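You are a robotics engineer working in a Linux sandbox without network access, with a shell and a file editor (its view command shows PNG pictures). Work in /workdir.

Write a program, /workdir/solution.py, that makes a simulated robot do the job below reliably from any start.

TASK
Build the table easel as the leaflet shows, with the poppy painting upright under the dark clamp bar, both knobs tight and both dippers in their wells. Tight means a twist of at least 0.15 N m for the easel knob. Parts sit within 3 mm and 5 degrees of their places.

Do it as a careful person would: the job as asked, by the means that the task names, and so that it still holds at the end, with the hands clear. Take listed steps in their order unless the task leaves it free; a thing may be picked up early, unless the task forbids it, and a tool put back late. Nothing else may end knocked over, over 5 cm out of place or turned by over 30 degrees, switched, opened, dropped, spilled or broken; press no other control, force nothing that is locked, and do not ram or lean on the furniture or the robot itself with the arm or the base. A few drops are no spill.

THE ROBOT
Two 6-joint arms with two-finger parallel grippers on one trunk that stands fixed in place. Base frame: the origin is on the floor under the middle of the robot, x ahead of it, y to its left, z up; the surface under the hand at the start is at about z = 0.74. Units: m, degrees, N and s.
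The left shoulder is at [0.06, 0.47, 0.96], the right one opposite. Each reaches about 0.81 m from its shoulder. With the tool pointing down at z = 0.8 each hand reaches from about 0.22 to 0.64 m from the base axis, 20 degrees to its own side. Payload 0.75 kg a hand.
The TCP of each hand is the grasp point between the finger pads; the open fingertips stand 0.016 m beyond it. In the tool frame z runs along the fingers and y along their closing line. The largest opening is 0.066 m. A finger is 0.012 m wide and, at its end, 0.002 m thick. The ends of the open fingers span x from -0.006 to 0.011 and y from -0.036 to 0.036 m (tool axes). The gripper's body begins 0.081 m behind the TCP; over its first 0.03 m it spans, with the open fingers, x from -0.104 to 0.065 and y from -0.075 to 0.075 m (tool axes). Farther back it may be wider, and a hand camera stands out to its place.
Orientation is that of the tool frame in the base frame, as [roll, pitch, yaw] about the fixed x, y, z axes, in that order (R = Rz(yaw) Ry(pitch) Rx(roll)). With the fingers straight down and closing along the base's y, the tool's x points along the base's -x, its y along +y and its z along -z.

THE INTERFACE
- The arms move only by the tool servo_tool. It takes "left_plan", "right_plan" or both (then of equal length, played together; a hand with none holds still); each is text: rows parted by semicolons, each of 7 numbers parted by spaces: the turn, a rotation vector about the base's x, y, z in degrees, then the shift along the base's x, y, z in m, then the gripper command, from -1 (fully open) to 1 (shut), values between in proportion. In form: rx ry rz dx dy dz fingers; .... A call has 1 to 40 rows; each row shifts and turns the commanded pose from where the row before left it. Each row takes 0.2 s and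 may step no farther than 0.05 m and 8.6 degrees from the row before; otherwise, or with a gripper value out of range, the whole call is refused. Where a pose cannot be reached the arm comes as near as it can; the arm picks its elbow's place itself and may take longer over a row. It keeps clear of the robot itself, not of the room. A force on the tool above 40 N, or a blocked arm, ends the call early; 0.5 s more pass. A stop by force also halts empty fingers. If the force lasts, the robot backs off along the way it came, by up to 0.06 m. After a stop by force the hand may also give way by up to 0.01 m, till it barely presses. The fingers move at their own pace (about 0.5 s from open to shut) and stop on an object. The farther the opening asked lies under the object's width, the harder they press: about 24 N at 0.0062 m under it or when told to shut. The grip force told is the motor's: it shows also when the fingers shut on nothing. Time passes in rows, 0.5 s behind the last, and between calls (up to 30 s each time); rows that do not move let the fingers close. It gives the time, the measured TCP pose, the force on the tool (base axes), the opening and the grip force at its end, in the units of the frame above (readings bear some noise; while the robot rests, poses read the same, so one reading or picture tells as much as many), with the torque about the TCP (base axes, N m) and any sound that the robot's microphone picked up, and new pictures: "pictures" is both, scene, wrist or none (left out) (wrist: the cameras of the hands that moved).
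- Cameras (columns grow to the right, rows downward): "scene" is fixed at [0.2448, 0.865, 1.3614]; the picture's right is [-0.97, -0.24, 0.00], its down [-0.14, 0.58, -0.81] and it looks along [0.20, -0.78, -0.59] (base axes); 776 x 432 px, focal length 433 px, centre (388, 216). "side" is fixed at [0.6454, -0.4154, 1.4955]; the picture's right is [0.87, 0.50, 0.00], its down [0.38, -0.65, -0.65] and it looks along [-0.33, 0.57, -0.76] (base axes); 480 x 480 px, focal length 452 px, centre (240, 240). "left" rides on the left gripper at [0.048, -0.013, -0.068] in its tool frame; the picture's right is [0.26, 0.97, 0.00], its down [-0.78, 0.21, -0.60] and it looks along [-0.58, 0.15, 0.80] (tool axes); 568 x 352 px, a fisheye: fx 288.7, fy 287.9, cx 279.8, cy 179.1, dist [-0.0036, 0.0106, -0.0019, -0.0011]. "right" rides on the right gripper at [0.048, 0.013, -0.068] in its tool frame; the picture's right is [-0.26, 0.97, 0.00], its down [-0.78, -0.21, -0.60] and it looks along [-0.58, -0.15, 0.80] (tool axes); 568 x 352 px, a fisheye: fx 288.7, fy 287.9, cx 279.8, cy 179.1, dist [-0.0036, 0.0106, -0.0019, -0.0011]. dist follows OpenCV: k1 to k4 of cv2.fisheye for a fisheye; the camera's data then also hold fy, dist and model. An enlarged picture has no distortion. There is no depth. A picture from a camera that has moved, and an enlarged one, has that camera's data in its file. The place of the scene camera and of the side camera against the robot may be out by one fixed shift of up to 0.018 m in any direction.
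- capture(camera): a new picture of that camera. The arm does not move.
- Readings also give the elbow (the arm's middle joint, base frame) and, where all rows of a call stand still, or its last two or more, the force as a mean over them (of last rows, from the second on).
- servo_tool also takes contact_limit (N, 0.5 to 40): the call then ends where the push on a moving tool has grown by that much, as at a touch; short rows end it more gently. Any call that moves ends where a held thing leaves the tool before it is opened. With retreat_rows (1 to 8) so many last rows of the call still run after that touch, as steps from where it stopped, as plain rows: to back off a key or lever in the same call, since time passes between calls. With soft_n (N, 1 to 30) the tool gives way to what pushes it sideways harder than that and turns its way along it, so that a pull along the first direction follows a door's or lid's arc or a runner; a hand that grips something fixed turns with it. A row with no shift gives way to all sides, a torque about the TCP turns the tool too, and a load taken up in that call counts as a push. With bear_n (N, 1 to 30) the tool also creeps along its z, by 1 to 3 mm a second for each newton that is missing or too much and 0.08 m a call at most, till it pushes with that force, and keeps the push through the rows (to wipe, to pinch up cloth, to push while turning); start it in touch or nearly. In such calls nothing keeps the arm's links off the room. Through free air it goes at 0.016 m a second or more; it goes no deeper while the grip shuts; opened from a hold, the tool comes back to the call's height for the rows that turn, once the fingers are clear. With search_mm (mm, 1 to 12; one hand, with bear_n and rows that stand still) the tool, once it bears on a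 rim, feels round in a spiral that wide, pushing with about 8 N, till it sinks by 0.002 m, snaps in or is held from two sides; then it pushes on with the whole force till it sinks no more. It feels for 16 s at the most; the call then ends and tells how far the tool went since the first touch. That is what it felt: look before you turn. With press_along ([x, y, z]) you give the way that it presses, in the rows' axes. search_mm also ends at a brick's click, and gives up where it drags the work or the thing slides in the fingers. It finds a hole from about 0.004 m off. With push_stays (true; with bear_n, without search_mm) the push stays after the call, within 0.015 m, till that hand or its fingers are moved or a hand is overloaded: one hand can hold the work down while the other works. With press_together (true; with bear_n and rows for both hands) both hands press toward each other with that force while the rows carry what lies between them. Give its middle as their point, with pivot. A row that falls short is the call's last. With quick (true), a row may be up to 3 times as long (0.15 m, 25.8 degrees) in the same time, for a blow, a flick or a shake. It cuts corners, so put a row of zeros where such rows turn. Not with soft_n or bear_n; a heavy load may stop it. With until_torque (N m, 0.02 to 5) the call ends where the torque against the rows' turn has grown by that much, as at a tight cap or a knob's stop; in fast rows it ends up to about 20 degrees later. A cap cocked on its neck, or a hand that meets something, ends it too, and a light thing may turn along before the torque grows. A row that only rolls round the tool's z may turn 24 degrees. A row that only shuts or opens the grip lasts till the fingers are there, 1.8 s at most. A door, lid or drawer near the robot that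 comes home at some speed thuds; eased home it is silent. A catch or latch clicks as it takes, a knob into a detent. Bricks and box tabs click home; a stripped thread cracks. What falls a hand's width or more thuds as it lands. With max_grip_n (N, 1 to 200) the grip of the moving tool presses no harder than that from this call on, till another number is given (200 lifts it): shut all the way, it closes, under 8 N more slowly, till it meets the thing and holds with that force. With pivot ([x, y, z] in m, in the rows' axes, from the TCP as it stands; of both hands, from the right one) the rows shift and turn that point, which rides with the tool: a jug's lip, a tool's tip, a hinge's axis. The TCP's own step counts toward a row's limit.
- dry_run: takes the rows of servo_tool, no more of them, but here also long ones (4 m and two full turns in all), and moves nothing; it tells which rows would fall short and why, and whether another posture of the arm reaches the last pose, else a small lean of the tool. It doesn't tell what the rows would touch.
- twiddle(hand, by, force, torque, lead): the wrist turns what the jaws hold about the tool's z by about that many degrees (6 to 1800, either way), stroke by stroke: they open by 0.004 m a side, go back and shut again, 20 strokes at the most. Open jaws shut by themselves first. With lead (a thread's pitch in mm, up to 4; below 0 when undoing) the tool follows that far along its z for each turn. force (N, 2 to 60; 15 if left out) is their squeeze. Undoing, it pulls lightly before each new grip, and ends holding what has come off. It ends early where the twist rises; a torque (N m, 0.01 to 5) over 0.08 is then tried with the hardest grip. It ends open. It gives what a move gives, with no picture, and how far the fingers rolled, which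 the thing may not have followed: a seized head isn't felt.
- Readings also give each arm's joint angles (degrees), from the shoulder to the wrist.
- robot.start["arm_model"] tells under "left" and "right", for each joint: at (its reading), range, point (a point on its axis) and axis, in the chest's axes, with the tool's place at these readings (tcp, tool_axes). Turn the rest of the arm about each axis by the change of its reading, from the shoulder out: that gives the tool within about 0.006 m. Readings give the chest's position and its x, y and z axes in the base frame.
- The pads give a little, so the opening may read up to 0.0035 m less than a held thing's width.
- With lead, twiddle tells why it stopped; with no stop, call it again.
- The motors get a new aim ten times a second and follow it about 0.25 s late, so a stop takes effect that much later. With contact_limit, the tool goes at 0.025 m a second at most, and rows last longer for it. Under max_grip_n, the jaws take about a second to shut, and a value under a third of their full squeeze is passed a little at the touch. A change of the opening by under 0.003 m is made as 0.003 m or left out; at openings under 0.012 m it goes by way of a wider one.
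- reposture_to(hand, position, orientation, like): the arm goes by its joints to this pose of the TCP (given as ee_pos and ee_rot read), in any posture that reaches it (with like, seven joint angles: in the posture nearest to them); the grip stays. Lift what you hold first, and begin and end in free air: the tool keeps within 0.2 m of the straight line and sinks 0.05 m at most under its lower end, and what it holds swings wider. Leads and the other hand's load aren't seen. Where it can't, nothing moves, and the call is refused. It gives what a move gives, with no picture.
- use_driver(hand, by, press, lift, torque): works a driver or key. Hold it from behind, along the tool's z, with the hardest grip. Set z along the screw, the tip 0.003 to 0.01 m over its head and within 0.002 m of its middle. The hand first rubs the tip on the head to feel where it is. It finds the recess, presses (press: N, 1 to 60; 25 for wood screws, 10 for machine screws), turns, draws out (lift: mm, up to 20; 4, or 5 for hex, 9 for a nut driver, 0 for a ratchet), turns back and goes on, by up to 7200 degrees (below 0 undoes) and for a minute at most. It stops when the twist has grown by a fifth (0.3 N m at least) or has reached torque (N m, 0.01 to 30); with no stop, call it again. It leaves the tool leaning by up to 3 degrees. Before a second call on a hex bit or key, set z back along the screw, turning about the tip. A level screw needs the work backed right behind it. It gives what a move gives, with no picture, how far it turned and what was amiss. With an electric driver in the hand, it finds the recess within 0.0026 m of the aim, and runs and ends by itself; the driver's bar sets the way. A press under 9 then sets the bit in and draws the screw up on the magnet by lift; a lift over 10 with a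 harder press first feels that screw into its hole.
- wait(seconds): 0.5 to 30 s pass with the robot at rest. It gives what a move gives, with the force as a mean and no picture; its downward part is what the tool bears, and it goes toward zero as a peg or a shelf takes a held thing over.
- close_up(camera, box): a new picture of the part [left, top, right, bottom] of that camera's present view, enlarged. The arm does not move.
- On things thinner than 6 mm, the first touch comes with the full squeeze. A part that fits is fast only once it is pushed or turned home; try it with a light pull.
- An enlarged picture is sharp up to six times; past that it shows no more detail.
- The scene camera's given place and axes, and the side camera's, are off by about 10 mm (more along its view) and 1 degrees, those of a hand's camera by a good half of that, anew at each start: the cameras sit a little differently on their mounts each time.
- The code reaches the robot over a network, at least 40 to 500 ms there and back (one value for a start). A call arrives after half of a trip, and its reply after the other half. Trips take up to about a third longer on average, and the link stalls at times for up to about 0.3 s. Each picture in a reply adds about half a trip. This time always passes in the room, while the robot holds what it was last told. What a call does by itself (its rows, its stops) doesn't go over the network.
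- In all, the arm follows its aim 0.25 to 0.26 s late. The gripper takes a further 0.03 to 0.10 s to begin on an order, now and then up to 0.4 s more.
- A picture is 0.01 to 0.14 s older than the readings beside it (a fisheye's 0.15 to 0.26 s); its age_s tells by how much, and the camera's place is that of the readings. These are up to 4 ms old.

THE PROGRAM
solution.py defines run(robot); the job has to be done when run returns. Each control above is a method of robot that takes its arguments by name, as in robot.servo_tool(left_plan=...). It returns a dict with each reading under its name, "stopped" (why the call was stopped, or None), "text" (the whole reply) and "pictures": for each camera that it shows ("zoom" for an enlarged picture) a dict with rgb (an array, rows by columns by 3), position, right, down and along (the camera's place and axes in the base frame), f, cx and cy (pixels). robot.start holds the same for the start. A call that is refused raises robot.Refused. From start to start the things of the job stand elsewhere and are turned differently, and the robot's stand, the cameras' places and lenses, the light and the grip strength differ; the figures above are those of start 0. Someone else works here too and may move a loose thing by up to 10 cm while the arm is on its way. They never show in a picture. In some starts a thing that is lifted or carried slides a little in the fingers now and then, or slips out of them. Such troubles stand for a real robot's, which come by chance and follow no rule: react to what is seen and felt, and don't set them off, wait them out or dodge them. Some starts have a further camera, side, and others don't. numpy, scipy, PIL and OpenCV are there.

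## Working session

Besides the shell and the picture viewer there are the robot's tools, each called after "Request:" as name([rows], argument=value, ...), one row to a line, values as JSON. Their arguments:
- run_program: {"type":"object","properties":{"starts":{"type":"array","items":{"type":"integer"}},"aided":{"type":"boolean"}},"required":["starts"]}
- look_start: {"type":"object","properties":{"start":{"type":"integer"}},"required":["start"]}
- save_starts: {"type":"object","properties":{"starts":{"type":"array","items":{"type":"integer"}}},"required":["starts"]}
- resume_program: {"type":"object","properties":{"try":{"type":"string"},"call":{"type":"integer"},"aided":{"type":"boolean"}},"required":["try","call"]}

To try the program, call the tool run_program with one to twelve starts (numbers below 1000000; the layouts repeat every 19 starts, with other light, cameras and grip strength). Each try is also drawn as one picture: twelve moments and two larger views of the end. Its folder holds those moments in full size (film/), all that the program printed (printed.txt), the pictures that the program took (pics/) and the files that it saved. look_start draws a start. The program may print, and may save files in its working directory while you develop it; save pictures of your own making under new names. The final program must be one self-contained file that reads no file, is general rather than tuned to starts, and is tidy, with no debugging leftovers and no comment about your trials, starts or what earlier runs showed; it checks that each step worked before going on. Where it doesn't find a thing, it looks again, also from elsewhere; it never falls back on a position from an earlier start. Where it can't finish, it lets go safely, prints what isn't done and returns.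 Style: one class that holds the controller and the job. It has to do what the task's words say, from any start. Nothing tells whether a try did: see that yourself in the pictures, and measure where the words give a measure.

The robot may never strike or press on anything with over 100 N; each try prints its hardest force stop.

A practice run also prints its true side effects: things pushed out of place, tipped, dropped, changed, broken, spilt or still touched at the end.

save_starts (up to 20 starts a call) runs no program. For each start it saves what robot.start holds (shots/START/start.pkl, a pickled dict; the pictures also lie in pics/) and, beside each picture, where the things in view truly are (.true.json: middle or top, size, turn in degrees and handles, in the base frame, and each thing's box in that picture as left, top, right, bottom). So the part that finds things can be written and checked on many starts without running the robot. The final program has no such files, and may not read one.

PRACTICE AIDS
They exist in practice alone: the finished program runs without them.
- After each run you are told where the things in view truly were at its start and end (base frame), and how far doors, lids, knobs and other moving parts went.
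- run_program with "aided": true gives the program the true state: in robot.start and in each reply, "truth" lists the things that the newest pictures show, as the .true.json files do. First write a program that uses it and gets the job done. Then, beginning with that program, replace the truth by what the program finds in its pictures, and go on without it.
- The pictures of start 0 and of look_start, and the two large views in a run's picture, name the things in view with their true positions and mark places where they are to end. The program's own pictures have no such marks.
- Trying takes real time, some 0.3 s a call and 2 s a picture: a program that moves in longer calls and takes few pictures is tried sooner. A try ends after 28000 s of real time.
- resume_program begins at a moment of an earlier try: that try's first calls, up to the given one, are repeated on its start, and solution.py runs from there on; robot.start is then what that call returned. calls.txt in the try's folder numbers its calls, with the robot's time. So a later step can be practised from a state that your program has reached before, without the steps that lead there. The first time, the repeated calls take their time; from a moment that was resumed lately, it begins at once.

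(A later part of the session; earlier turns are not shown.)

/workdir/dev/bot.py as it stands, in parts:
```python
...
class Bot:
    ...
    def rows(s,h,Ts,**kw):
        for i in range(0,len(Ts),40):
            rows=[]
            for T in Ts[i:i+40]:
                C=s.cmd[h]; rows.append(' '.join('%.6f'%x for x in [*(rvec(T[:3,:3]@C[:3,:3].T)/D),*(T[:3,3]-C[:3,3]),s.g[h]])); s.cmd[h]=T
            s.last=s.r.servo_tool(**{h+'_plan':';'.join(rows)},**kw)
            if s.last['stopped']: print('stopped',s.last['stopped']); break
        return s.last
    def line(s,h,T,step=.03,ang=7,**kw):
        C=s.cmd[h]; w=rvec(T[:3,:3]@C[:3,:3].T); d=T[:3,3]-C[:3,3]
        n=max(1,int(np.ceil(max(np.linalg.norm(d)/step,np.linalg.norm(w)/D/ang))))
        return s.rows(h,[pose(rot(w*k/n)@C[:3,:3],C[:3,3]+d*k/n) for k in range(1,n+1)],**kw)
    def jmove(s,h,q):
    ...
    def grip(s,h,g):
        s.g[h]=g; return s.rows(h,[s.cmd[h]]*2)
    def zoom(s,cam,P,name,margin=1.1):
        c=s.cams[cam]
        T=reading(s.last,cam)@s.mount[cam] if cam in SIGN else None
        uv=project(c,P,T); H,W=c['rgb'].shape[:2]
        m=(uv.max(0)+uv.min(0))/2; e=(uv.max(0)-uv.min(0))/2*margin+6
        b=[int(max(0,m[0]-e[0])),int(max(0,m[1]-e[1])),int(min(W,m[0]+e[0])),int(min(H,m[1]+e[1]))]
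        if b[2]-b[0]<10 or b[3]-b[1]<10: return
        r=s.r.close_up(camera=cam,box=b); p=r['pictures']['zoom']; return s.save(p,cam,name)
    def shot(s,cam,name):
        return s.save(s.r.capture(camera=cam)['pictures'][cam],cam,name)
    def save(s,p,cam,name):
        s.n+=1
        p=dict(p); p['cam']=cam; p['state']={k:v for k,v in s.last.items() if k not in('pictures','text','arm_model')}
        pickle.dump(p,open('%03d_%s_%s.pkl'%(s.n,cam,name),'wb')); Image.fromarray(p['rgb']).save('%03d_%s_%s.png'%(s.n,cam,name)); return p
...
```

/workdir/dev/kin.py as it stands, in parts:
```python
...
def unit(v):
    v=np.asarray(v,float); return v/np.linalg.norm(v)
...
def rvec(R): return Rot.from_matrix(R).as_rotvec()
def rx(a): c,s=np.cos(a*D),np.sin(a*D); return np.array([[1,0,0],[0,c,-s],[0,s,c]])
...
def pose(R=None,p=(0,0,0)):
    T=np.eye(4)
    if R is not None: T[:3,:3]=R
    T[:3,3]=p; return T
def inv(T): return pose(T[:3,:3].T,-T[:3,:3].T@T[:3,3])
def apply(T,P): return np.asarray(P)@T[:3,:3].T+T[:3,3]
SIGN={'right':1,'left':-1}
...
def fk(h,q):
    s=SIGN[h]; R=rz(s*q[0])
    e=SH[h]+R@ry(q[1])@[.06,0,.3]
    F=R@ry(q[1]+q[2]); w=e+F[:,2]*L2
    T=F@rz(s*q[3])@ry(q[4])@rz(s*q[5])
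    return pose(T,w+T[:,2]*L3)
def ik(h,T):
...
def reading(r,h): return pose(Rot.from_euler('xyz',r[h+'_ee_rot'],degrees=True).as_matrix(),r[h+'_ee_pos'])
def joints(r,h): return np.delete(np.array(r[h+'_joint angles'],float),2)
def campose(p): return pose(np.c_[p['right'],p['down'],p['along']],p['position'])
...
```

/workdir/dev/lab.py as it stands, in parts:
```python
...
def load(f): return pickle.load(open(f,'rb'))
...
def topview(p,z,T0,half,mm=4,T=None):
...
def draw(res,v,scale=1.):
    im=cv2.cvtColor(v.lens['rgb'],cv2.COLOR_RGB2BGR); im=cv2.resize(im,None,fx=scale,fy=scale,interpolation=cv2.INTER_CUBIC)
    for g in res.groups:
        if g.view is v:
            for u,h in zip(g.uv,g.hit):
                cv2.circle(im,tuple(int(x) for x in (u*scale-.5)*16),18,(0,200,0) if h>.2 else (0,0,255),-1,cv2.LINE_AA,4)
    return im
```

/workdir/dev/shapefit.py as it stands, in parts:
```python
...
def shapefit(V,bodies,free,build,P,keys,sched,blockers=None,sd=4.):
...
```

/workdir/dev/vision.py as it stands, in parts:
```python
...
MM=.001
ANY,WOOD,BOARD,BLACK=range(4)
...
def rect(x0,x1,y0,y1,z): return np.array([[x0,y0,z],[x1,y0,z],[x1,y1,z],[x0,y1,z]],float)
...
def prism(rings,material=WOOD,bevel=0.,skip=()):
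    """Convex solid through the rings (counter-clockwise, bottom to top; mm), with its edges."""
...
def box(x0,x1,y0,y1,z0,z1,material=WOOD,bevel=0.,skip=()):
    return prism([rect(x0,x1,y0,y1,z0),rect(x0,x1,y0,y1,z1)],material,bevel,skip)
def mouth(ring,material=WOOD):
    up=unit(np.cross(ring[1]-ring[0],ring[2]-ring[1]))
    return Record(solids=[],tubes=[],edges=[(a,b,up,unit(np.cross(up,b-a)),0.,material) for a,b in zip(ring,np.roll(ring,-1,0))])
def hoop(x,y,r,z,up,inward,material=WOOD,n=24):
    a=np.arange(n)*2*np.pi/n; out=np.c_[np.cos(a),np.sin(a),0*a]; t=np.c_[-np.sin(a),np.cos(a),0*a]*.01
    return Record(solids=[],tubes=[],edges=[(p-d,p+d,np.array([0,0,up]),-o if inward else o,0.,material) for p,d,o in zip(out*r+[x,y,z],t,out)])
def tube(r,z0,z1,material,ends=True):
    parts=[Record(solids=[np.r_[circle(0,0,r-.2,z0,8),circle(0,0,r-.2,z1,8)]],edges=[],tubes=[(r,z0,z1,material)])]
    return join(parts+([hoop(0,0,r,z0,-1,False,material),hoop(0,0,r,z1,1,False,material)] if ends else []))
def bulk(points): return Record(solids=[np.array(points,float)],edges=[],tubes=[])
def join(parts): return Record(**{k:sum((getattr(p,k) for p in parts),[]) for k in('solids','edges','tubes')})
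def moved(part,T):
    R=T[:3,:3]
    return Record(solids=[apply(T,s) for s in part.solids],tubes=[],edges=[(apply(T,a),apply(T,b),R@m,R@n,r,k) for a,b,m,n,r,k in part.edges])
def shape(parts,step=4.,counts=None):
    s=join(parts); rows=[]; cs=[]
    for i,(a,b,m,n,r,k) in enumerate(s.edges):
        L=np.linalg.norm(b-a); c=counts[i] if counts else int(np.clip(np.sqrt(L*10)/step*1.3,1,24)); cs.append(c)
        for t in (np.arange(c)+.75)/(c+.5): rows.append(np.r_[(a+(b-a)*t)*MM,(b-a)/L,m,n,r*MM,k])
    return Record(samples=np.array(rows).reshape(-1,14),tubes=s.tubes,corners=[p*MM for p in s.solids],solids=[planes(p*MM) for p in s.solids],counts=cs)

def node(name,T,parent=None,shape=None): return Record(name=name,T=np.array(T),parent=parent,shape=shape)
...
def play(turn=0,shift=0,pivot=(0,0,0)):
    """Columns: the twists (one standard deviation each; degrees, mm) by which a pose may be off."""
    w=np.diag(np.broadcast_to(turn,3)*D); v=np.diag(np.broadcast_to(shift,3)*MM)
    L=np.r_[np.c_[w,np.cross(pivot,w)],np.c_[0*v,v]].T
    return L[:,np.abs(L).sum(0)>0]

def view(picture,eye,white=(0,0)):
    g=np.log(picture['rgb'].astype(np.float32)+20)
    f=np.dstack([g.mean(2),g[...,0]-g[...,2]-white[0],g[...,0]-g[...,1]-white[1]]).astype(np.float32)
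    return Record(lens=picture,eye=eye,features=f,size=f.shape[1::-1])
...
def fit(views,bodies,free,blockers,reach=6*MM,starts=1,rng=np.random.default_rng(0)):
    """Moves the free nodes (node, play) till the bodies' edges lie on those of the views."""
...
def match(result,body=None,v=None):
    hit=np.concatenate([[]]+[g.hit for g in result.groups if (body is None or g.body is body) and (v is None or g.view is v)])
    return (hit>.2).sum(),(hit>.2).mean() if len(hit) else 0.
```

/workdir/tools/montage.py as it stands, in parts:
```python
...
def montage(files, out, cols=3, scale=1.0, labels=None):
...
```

View /workdir/view/a.png

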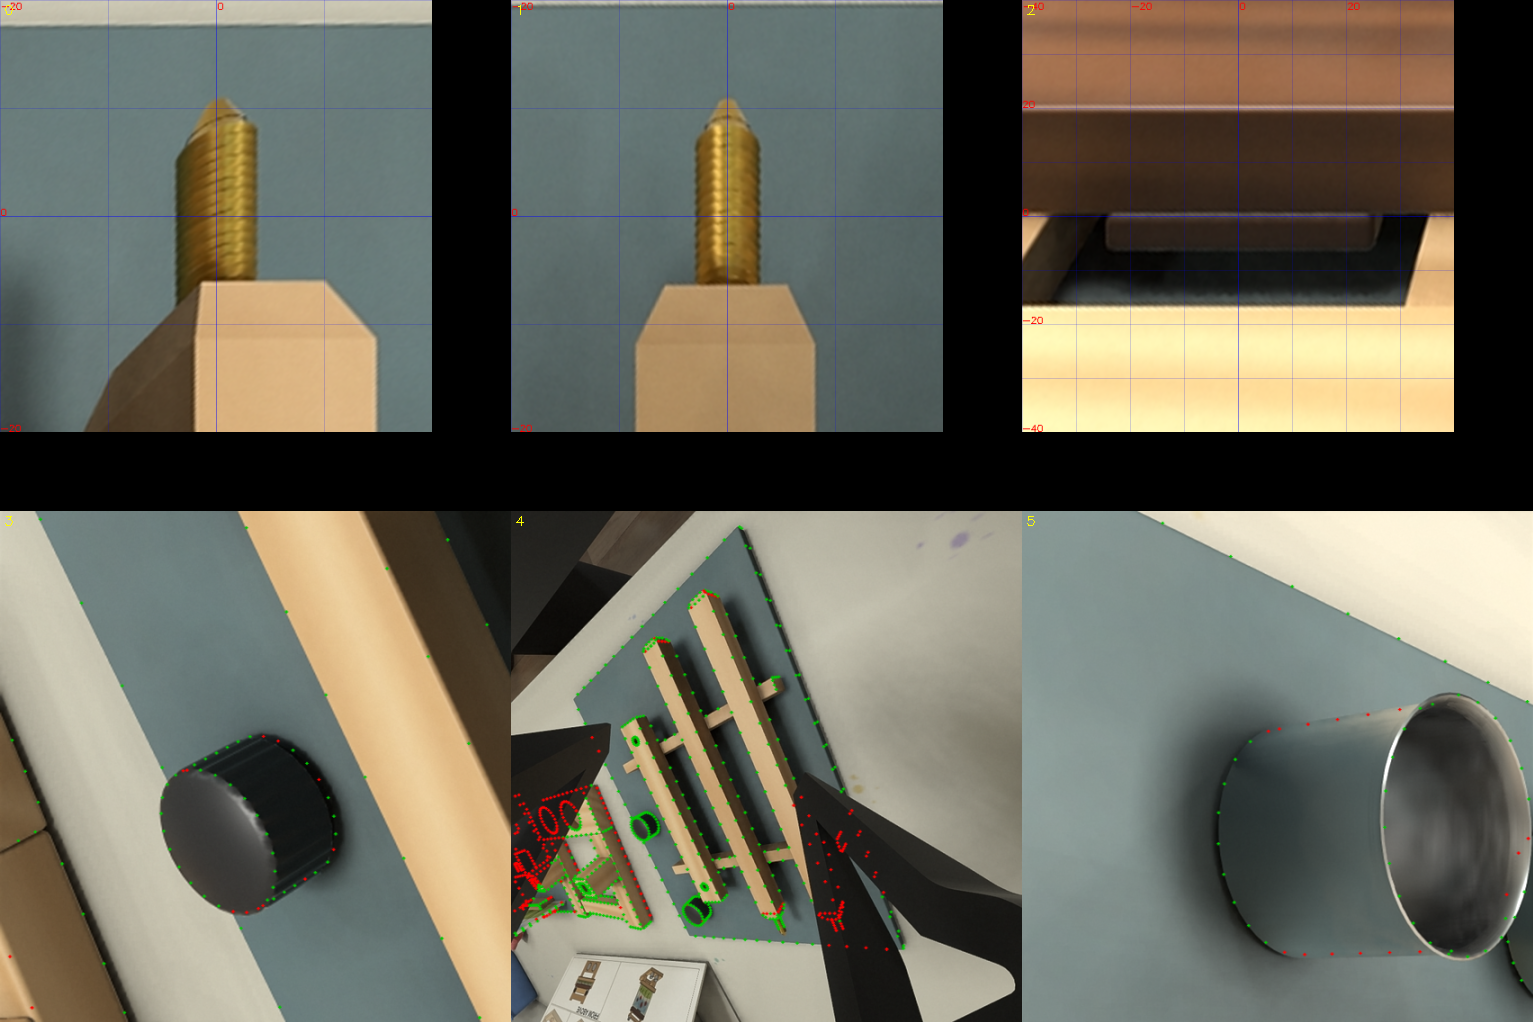

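```bash
cd /workdir && cat > solution.py <<'E'
import sys; sys.path.insert(0,'/workdir/dev')
from bot import *
def ball(c,r): return np.array(c)+r*np.r_[np.eye(3),-np.eye(3)]
def run(robot):
    b=Bot(robot)
    pickle.dump(robot.start['truth'],open('truth.pk','wb'))
    rng=np.random.default_rng(1)
    T={t['name']+str(i):t for i,t in enumerate(robot.start['truth'])}
    def get(n): return [np.array(t['centre']) for k,t in T.items() if n in k]
    base=get('base')[0]
    home={h:joints(b.last,h) for h in SIGN}
    for h in SIGN:
        for g in (-1,-.3,.4,1):
            b.grip(h,g); b.save(robot.close_up(camera=h,box=[90,40,470,340])['pictures']['zoom'],h,'fing')
        b.grip(h,-1)
    if abs(base[1]+.088)<.002:
        h='right'; c=b.cams['scene']['position']; p=np.array([.45,-.36,1.02]); a=unit(c-p)
        z=unit(np.array([0,0,-1.])+a*a[2])
        for x in (a,np.cross(a,z)):
            for s in(1,-1):
                Tt=pose(np.c_[s*x,np.cross(z,s*x),z],p+z*.07); qs=ik(h,Tt)
                if qs:
                    b.jmove(h,qs[0]); b.rows(h,[b.cmd[h]]*2); print(np.round(qs[0]))
                    b.zoom('scene',ball(apply(Tt,[0,0,-.1]),.125),'body',1); b.zoom('scene',ball(apply(Tt,[0,0,-.025]),.05),'tips',1)
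        b.jmove(h,home[h])
    b.jmove('right',np.array([0,0,80,0,90,0.]))
    for h in ('left','right'):
        tg=(get('head')[0] if h=='left' else get('ledge')[0]); n=0
        while n<22:
            t=tg+(base-tg)*rng.uniform(0,1); d=unit([*rng.uniform(-1,1,2),.9])
            z=-d; x=unit(np.cross(z,rng.normal(size=3))); Tt=pose(np.c_[x,np.cross(z,x),z],t+d*rng.uniform(.28,.36))@inv(b.mount[h])
            qs=[q for q in ik(h,Tt) if q[4]>10 and q[2]>20 and abs(q[3])<110 and abs(q[5])<150]
            if not qs or Tt[2,3]<.96 or Tt[0,3]>.55 or Tt[2,2]>0: continue
            q0=joints(b.last,h)
            if min(fk(h,q0+(qs[0]-q0)*u)[2,3] for u in np.linspace(0,1,10))<.95 or max(fk(h,q0+(qs[0]-q0)*u)[0,3] for u in np.linspace(0,1,10))>.58: continue
            b.jmove(h,qs[0]); b.rows(h,[b.cmd[h]]*2); b.shot(h,'cal'); n+=1
        b.jmove(h,np.array([0,0,80,0,90,0.]))
E
```

```text
(no output)
```

Request:
run_program(starts=[10,11,8], aided=true)

```text
start 10: the program ran to its end; ended at 319 s after 170 calls; force stops 0; side effects: none; picture: runs/006_start10/film.png
truly, at the start (base frame, m): easel base middle [0.502, -0.088, 0.773], turned -93.0 degrees; easel post middle [0.46, 0.306, 0.773], turned -89.0 degrees; water dipper middle [0.327, -0.276, 0.769], turned 1.0 degrees; easel post middle [0.461, 0.256, 0.773], turned -89.0 degrees; water dipper middle [0.346, -0.385, 0.769], turned -86.0 degrees; easel ledge middle [0.416, -0.334, 0.776], turned -86.0 degrees; poppy painting middle [0.592, -0.321, 0.824], turned -86.0 degrees; easel clamp bar middle [0.493, -0.328, 0.771], turned -86.0 degrees; easel head rail middle [0.462, 0.196, 0.772], turned 1.0 degrees; easel knob middle [0.493, 0.108, 0.758], turned 118.0 degrees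; easel knob middle [0.573, 0.13, 0.758], turned -89.0 degrees; easel parts board middle [0.457, -0.331, 0.759], turned -86.0 degrees; easel parts board middle [0.462, 0.216, 0.752], turned -89.0 degrees; red painting shirt middle [0.612, -0.587, 0.762], its own corners (two of the hem, then the upper outer ends) [[0.592, -0.629, 0.741], [0.626, -0.594, 0.762], [0.545, -0.671, 0.743], [0.686, -0.619, 0.741]], the middle of its top edge [0.534, -0.487, 0.744], 24% lying open; easel leaflet middle [0.753, -0.138, 0.873], turned -92.0 degrees
truly, at the end (base frame, m): easel base middle [0.502, -0.088, 0.773], turned -93.0 degrees; easel post middle [0.46, 0.306, 0.773], turned -89.0 degrees; water dipper middle [0.327, -0.276, 0.769], turned 1.0 degrees; easel post middle [0.461, 0.256, 0.773], turned -89.0 degrees; water dipper middle [0.346, -0.385, 0.769], turned -86.0 degrees; easel ledge middle [0.416, -0.334, 0.776], turned -86.0 degrees; poppy painting middle [0.592, -0.321, 0.824], turned -86.0 degrees; easel clamp bar middle [0.493, -0.328, 0.771], turned -86.0 degrees; easel head rail middle [0.462, 0.196, 0.772], turned 1.0 degrees; easel knob middle [0.493, 0.108, 0.758], turned 118.0 degrees; easel knob middle [0.573, 0.13, 0.758], turned -89.0 degrees; easel parts board middle [0.457, -0.331, 0.759], turned -86.0 degrees; red painting shirt middle [0.612, -0.587, 0.762], its own corners (two of the hem, then the upper outer ends) [[0.592, -0.629, 0.741], [0.626, -0.594, 0.762], [0.545, -0.671, 0.743], [0.686, -0.619, 0.741]], the middle of its top edge [0.534, -0.487, 0.744], 24% lying open
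[ 25.   6. 109. -40.  53. -99.]
[ 25.   6. 109. -40.  53.  81.]
[ 25.   6. 109. -40.  53. 171.]
[ 25.   6. 109. -40.  53.  -9.]

start 11: the program ran to its end; ended at 266 s after 156 calls; force stops 0; side effects: none; picture: runs/006_start11/film.png
truly, at the start (base frame, m): easel base middle [0.45, 0.095, 0.773], turned -92.0 degrees; easel post middle [0.389, 0.451, 0.773], turned -85.0 degrees; water dipper middle [0.289, -0.127, 0.769], turned -85.0 degrees; easel post middle [0.394, 0.401, 0.773], turned -85.0 degrees; water dipper middle [0.297, -0.217, 0.769], turned -85.0 degrees; easel ledge middle [0.366, -0.165, 0.776], turned -85.0 degrees; poppy painting middle [0.542, -0.15, 0.824], turned -85.0 degrees; easel clamp bar middle [0.444, -0.159, 0.771], turned -85.0 degrees; easel head rail middle [0.399, 0.342, 0.772], turned 5.0 degrees; easel knob middle [0.41, 0.272, 0.758], turned 39.0 degrees; easel knob middle [0.519, 0.3, 0.758], turned -159.0 degrees; easel parts board middle [0.408, -0.162, 0.759], turned -85.0 degrees; easel parts board middle [0.397, 0.361, 0.752], turned -85.0 degrees
truly, at the end (base frame, m): easel base middle [0.45, 0.095, 0.773], turned -92.0 degrees; easel post middle [0.389, 0.451, 0.773], turned -85.0 degrees; water dipper middle [0.289, -0.127, 0.769], turned -85.0 degrees; easel post middle [0.394, 0.401, 0.773], turned -85.0 degrees; water dipper middle [0.297, -0.217, 0.769], turned -85.0 degrees; easel ledge middle [0.366, -0.165, 0.776], turned -85.0 degrees; poppy painting middle [0.542, -0.15, 0.824], turned -85.0 degrees; easel clamp bar middle [0.444, -0.159, 0.771], turned -85.0 degrees; easel head rail middle [0.399, 0.342, 0.772], turned 5.0 degrees; easel knob middle [0.41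, 0.272, 0.758], turned 39.0 degrees; easel knob middle [0.519, 0.3, 0.758], turned -159.0 degrees; red painting shirt middle [0.562, -0.437, 0.762], its own corners (two of the hem, then the upper outer ends) [[0.542, -0.479, 0.741], [0.576, -0.444, 0.762], [0.495, -0.521, 0.743], [0.636, -0.469, 0.741]], the middle of its top edge [0.484, -0.337, 0.744], 24% lying open; easel parts board middle [0.397, 0.361, 0.752], turned -85.0 degrees

start 8: the program ran to its end; ended at 247 s after 154 calls; force stops 0; side effects: none; picture: runs/006_start8/film.png
truly, at the start (base frame, m): easel base middle [0.473, 0.043, 0.773], turned -89.0 degrees; easel post middle [0.415, 0.436, 0.773], turned -91.0 degrees; water dipper middle [0.291, -0.11, 0.769], turned 129.0 degrees; easel post middle [0.414, 0.386, 0.773], turned -91.0 degrees; water dipper middle [0.304, -0.203, 0.769], turned 99.0 degrees; easel ledge middle [0.369, -0.214, 0.776], turned -89.0 degrees; poppy painting middle [0.546, -0.212, 0.824], turned -89.0 degrees; easel clamp bar middle [0.447, -0.213, 0.771], turned -89.0 degrees; easel head rail middle [0.413, 0.326, 0.772], turned -1.0 degrees; easel knob middle [0.428, 0.174, 0.749], turned 68.0 degrees; easel knob middle [0.522, 0.256, 0.758], turned -91.0 degrees; easel parts board middle [0.411, -0.214, 0.759], turned -89.0 degrees; easel parts board middle [0.413, 0.346, 0.752], turned -91.0 degrees; easel leaflet middle [0.715, 0.002, 0.873], turned -96.0 degrees
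truly, at the end (base frame, m): easel base middle [0.473, 0.043, 0.773], turned -89.0 degrees; easel post middle [0.415, 0.436, 0.773], turned -91.0 degrees; water dipper middle [0.291, -0.11, 0.769], turned 129.0 degrees; easel post middle [0.414, 0.386, 0.773], turned -91.0 degrees; water dipper middle [0.304, -0.203, 0.769], turned 99.0 degrees; easel ledge middle [0.369, -0.214, 0.776], turned -89.0 degrees; poppy painting middle [0.546, -0.212, 0.824], turned -89.0 degrees; easel clamp bar middle [0.447, -0.213, 0.771], turned -89.0 degrees; easel head rail middle [0.413, 0.326, 0.772], turned -1.0 degrees; easel knob middle [0.428, 0.174, 0.749], turned 68.0 degrees; easel knob middle [0.522, 0.256, 0.758], turned -91.0 degrees; red painting shirt middle [0.562, -0.487, 0.762], its own corners (two of the hem, then the upper outer ends) [[0.542, -0.529, 0.741], [0.576, -0.494, 0.762], [0.495, -0.571, 0.743], [0.636, -0.519, 0.741]], the middle of its top edge [0.484, -0.387, 0.744], 24% lying open; easel parts board middle [0.413, 0.346, 0.752], turned -91.0 degrees; easel parts board middle [0.411, -0.214, 0.759], turned -89.0 degrees
```

```bash
cd /workdir; ls runs; cd runs/006_start10; ls *body*png *tips*png; python3 - <<'E'
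import sys,glob; sys.path.insert(0,'/workdir/dev')
from lab import *
ims=[]
for f in sorted(glob.glob('*body.pkl'))[:4]:
    p=load(f); T=reading(p['state'],'right'); a=T[:3,:3].T@unit(p['position']-T[:3,3]); print(f,np.round(a,2))
    R=np.c_[[0,1,0],[0,0,1],[1,0,0]] if abs(a[0])>.7 else np.c_[[1,0,0],[0,0,1],[0,-1,0]]
    p['rgb']=(255*(p['rgb']/255)**.5).astype(np.uint8)
    ims.append(topview(p,0,T@pose(R,[0,0,-.1]),.13,2.9))
sys.path.insert(0,'/workdir/tools'); from montage import montage
montage(ims[:1]+ims[-1:],'/workdir/view/a.png',2)
E
```

```text
002_start5
003_start10
004_start0
005_start11
006_start10
006_start11
006_start8
009_scene_body.png
010_scene_tips.png
011_scene_body.png
012_scene_tips.png
013_scene_body.png
014_scene_tips.png
015_scene_body.png
016_scene_tips.png
009_scene_body.pkl [ 0.99  0.01 -0.16]
011_scene_body.pkl [-0.99 -0.02 -0.12]
013_scene_body.pkl [-0.01  0.99 -0.12]
015_scene_body.pkl [ 0.02 -0.99 -0.16]
```

View /workdir/view/a.png

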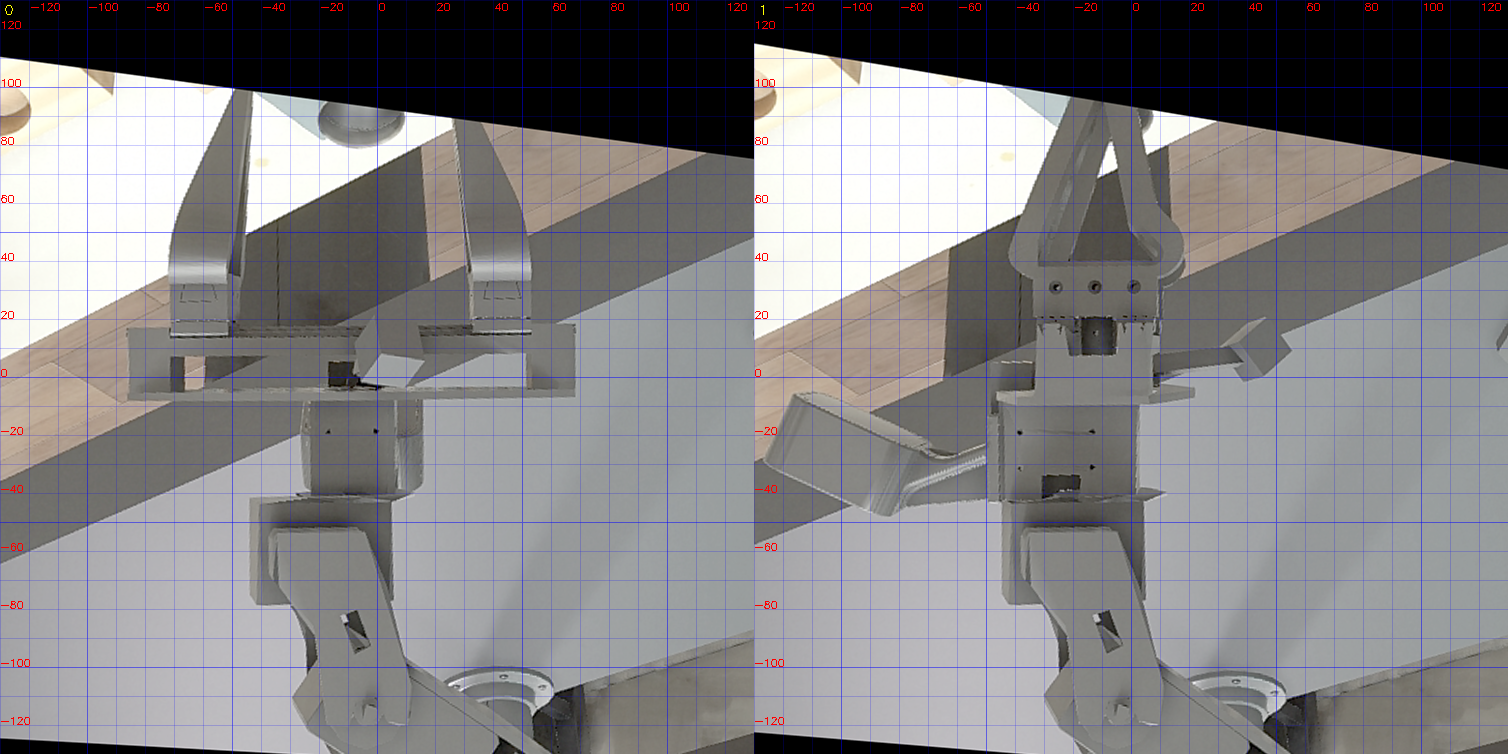

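```bash
cd /workdir/runs/006_start11; python3 - <<'E'
import sys,glob; sys.path.insert(0,'/workdir/dev')
from lab import *
ims=[]
for f in sorted(glob.glob('*fing.pkl'))[:3]:
    p=load(f); print(f,p['f'],p['cx'],p['cy'],p['state'][p['cam']+'_gripper_width'])
    im=(255*np.clip(p['rgb']/120,0,1)**.6).astype(np.uint8)[...,::-1].copy()
    for k in range(0,568,50):
        cv2.line(im,(k,0),(k,6),(0,0,255)); cv2.putText(im,str(k),(k,18),0,.35,(0,0,255)); cv2.line(im,(0,k),(6,k),(0,0,255)); cv2.putText(im,str(k),(8,k+4),0,.35,(0,0,255))
    ims.append(im)
cv2.imwrite('/workdir/view/a.png',np.hstack(ims))
ims=[]
for f in ['010','014']:
    p=load(glob.glob('../006_start10/%s*pkl'%f)[0]); T=reading(p['state'],'right'); a=T[:3,:3].T@unit(p['position']-T[:3,3])
    R=np.c_[[0,1,0],[0,0,1],[1,0,0]] if abs(a[0])>.7 else np.c_[[1,0,0],[0,0,1],[0,-1,0]]
    p['rgb']=(255*(p['rgb']/255)**.5).astype(np.uint8)
    ims.append(topview(p,0,T@pose(R,[0,0,-.03]),.06,5))
cv2.imwrite('/workdir/view/b.png',np.hstack(ims))
E
```

```text
001_right_fing.pkl 319.7 283.4 263.6 0.066
002_right_fing.pkl 319.7 283.4 263.6 0.043
003_right_fing.pkl 319.7 283.4 263.6 0.02
```

View /workdir/view/a.png

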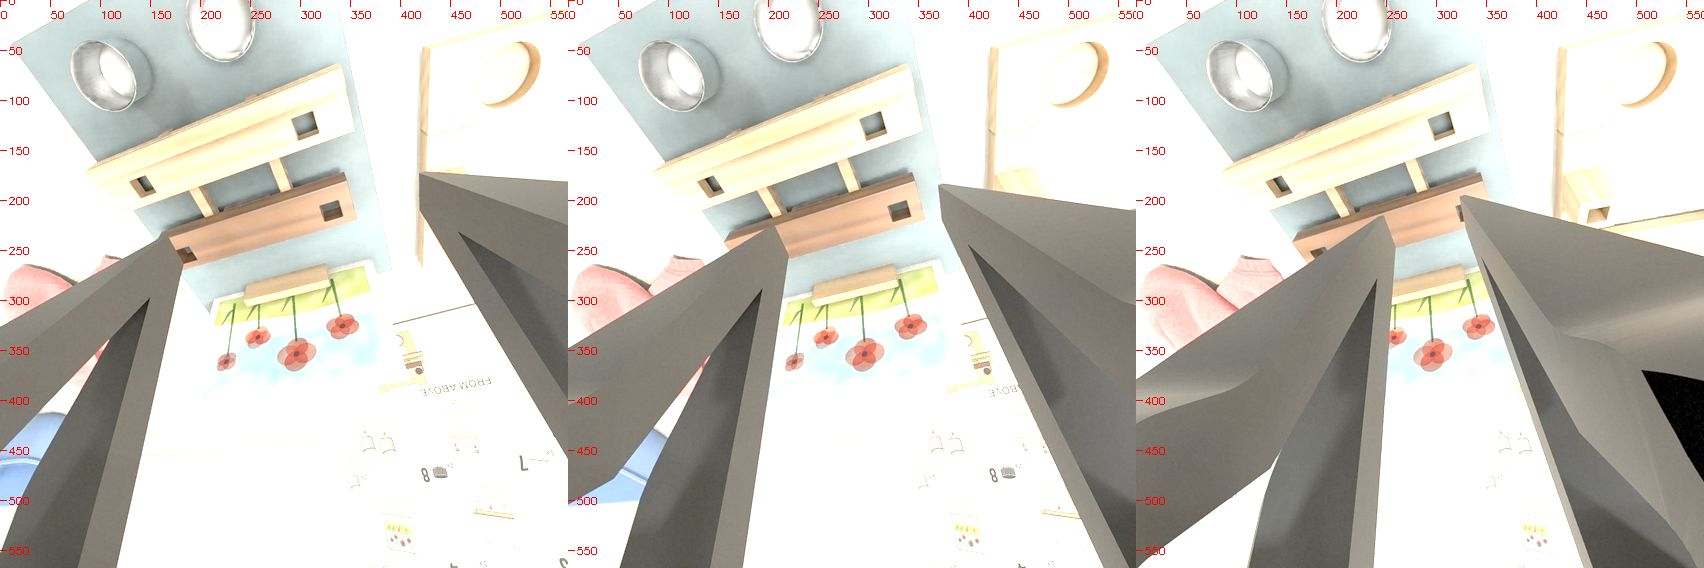

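View /workdir/view/b.png

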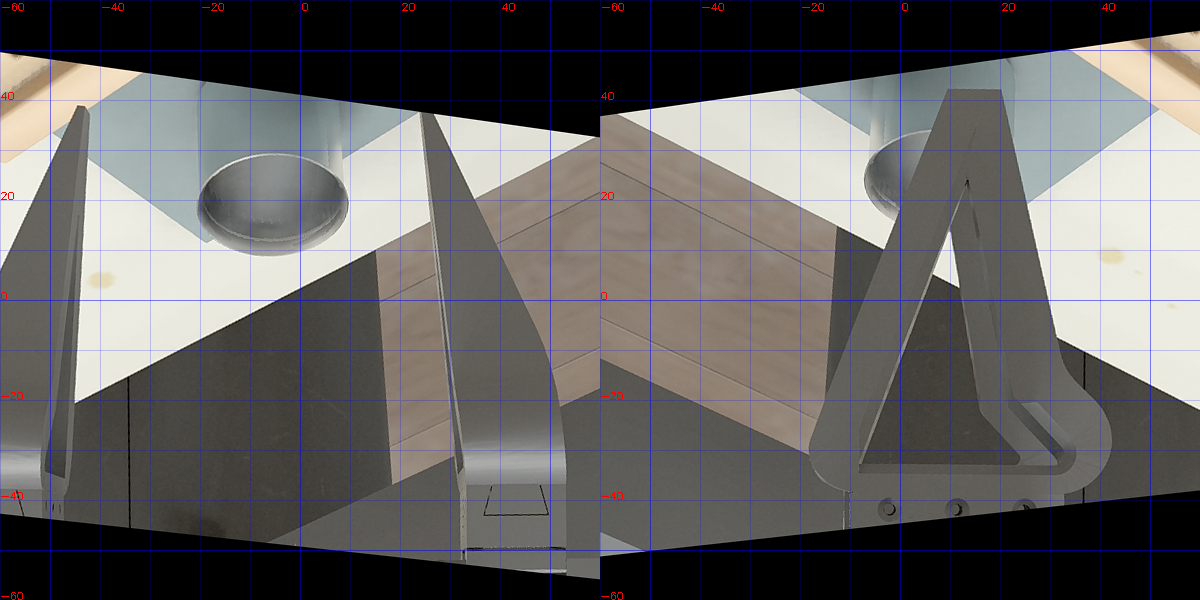

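```bash
cd /workdir/dev && cat > shapes.py <<'E'
from vision import *
TABLE=.74
LEAN=10.
def socket_mouth(side): return pose(rx(-LEAN),np.array([75*side,12.4,63.1])*MM)
def finger_parts(side,g=None):
    g=g or Record(x0=-1.5,x1=9.5,y0=0,y1=2,z=16,X0=-21.5,X1=20.5,Y0=3.8,Y1=23)
    ring=lambda x0,x1,y0,y1,z: rect(x0,x1,*sorted([side*y0,side*y1]),z)
    return [prism([ring(g.X0,g.X1,g.Y0,g.Y1,-34),ring(g.x0,g.x1,g.y0,g.y1,g.z)],BLACK,skip=[(0,k) for k in range(4)]),
            bulk(np.r_[ring(-22,21,4,23,-34.5),ring(-31,32,5,26,-48),ring(-31,32,6,26,-60),ring(-22,22,6,26,-76)])]
def make_shapes():
    square=lambda h,z,x=0: rect(x-h,x+h,-h,h,z)
    under=[(0,k) for k in range(4)]; over=[(1,k) for k in range(4)]
    base=[box(-91,91,-105,-44.2,2,22),box(-59,59,71.7,97.8,2,17.5,bevel=1,skip=[(0,1),(0,3),(1,1),(1,3),0,1,2,3])]
    for s in(-1,1):
        T=socket_mouth(s); T[:3,3]/=MM
        base+=[box(75*s-16,75*s+16,-44.2,104.6,2,22,bevel=1,skip=[(0,0),(1,0),0,1]),hoop(35*s,-74.2,21.55,22,1,True),
               moved(join([box(-15.6,15.6,-15.6,15.6,-50,0,bevel=1),mouth(square(8.15,0))]),T)]
    slab=box(-120,120,-160,160,2,9,BOARD,1)
    parts=dict(base=base,
      post=[prism([square(6,0),square(8,4),square(8,235),square(5.5,240)]),tube(3,241,257,ANY,False)],
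      head=[box(-92,92,-12,12,0,14,bevel=1)]+[hoop(75*s,0,3.75,14,1,True,n=12) for s in(-1,1)],
      ledge=[box(-110,110,-30,16.2,0,14,bevel=1,skip=[(1,0)]),box(-110,110,-30,-16.2,14,21.8,bevel=1,skip=under)]+[mouth(square(8.7,14,75*s)) for s in(-1,1)],
      clamp=[box(-95,95,-24,16.2,0,19.8,bevel=1),box(-25,25,-24,-16,-7,0,bevel=1,skip=over)]+[mouth(square(8.7,19.8,75*s)) for s in(-1,1)],
      boardR=[slab,box(-50,50,122.6,147.4,9,39,bevel=1,skip=under)]+[box(40*s-5.2,40*s+5.2,-65.2,59.6,9,25.2,bevel=1,skip=under) for s in(-1,1)],
      boardL=[slab]+[box(-110,49,60*s-5.2,60*s+5.2,9,25.2,bevel=1,skip=under) for s in(-1,1)],
      knob=[tube(13.8,1.7,17.2,BLACK)],
      dipper=[tube(20,0,38,ANY,False),hoop(0,0,21,39.5,1,False,ANY),hoop(0,0,20,0,-1,False,ANY)],
      painting=[box(-100,100,-2,2,0,150,ANY)],
      fingerA=finger_parts(1),fingerB=finger_parts(-1))
    return {k:shape(v) for k,v in parts.items()}
E
cat > cal1.py <<'E'
import glob,time
from lab import *
from shapes import *
from shapefit import *
sys.path.insert(0,'/workdir/tools'); from montage import montage
def build(p,counts={}):
    return {k:shape(finger_parts(s,Record(**p)),2.,counts=counts.get(k)) for k,s in(('fingerA',1),('fingerB',-1))}
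P=dict(x0=-1.5,x1=9.5,y0=0,y1=2,z=16,X0=-21.5,X1=20.5,Y0=3.8,Y1=23)
S=build(P)
out={};ims=[]
for st in (10,11,8):
  for h in SIGN:
    V=[];allb=[]
    ps=[load(f) for f in sorted(glob.glob(f'/workdir/runs/006_start{st}/*{h}_fing.pkl'))][:3]
    M=inv(reading(ps[0]['state'],h))@campose(ps[0]); eye=node('eye',M)
    for p in ps:
        w=p['state'][h+'_gripper_width']
        fs=[node(k,pose(None,[0,s*w/2,0]),None,S[k]) for k,s in(('fingerA',1),('fingerB',-1))]
        for f in fs: f.kind=f.name
        v=view(p,eye); v.fs=fs; V.append(v)
    r=fit(V[:1],V[0].fs,[(eye,play(.6,4))],V[0].fs,10*MM,60)
    E=inv(M)@eye.T; print(st,h,match(r),np.round(rvec(E[:3,:3])/D,2),np.round((eye.T-M)[:3,3]*1000,1),np.round(M[:3,3]*1000,1))
    out[st,h]=(M,eye,V); ims.append(draw(r,V[0]))
import shapefit as sf
o0=sf.outline
sf.outline=lambda b,v,bl: o0(b,v,bl) if any(b is f for f in v.fs) else Record(P=[])
VV=[v for M,e,V in out.values() for v in V]; bodies=[f for v in VV for f in v.fs]
P,r=shapefit(VV,bodies,[(e,play(.4,3)) for M,e,V in out.values()],build,P,['x0','y0','y1','X0','X1','Y0','Y1'],[(3*MM,.4*MM),(2*MM,.3*MM),(1*MM,.2*MM),(1*MM,.2*MM)],lambda v:v.fs,2.)
for (st,h),(M,eye,V) in out.items():
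    E=inv(M)@eye.T; print(st,h,np.round(rvec(E[:3,:3])/D,2),np.round((eye.T-M)[:3,3]*1000,1),np.round(eye.T[:3,3]*1000,1),np.round(rvec(eye.T[:3,:3])/D,2))
pickle.dump({k:(v[0],v[1].T) for k,v in out.items()},open('mounts.pkl','wb'))
montage([draw(r,v) for v in VV[:6]],'/workdir/view/a.png',3,.8)
E
export OMP_NUM_THREADS=1; time python3 cal1.py
```

```text
10 right (np.int64(63), np.float64(0.7159090909090909)) [-0.23  0.3   0.43] [-5.7  1.4  8.9] [ 47.3  12.2 -67.4]
10 left (np.int64(60), np.float64(0.6451612903225806)) [ 0.07 -0.22 -0.03] [ 1.2 -1.6  8.6] [ 47.4 -13.  -67.6]
11 right (np.int64(54), np.float64(0.6352941176470588)) [0.   0.09 0.15] [-3.7 -4.2 12.3] [ 47.8  12.9 -66.7]
11 left (np.int64(62), np.float64(0.6326530612244898)) [-0.23 -0.19 -0.48] [ 4.3  0.1 -0.8] [ 47.5 -12.2 -67.5]
8 right (np.int64(61), np.float64(0.648936170212766)) [-0.17  0.35  0.04] [1.5 4.1 4.9] [ 48.2  12.5 -66.7]
8 left (np.int64(63), np.float64(0.65625)) [-0.13  0.04 -0.35] [ 0.7  6.3 -1.9] [ 48.3 -12.6 -67.4]
0.9508484493856056 x0=-0.45(0.13) y0=0.03(0.06) y1=1.63(0.15) X0=-18.10(0.35) X1=19.47(0.19) Y0=4.96(0.10) Y1=23.93(0.26)
10 right [0.02 0.44 0.29] [-4.5  1.3  3.2] [ 42.8  13.5 -64.2] [-26.08 -32.96 100.95]
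10 left [-0.19 -0.33  0.03] [ 3.  -2.   3.6] [ 50.4 -14.9 -64. ] [-31.14 -24.35  72.48]
11 right [ 0.39 -0.5  -0.03] [-3.3 -3.1  8.2] [ 44.5   9.8 -58.5] [-24.87 -33.38 101.18]
11 left [-0.25  0.31 -0.34] [ 5.7 -1.2 -6.4] [ 53.2 -13.4 -73.8] [-31.45 -23.94  72.09]
8 right [-0.26  0.5  -0.21] [ 3.4  4.2 -0.9] [ 51.6  16.7 -67.6] [-26.22 -33.19 100.38]
8 left [ 0.38 -0.14 -0.18] [ 1.7  6.7 -8.3] [ 50.   -5.9 -75.7] [-30.78 -23.84  72.43]
real	0m0.981s
user	0m0.789s
sys	0m0.133s
```

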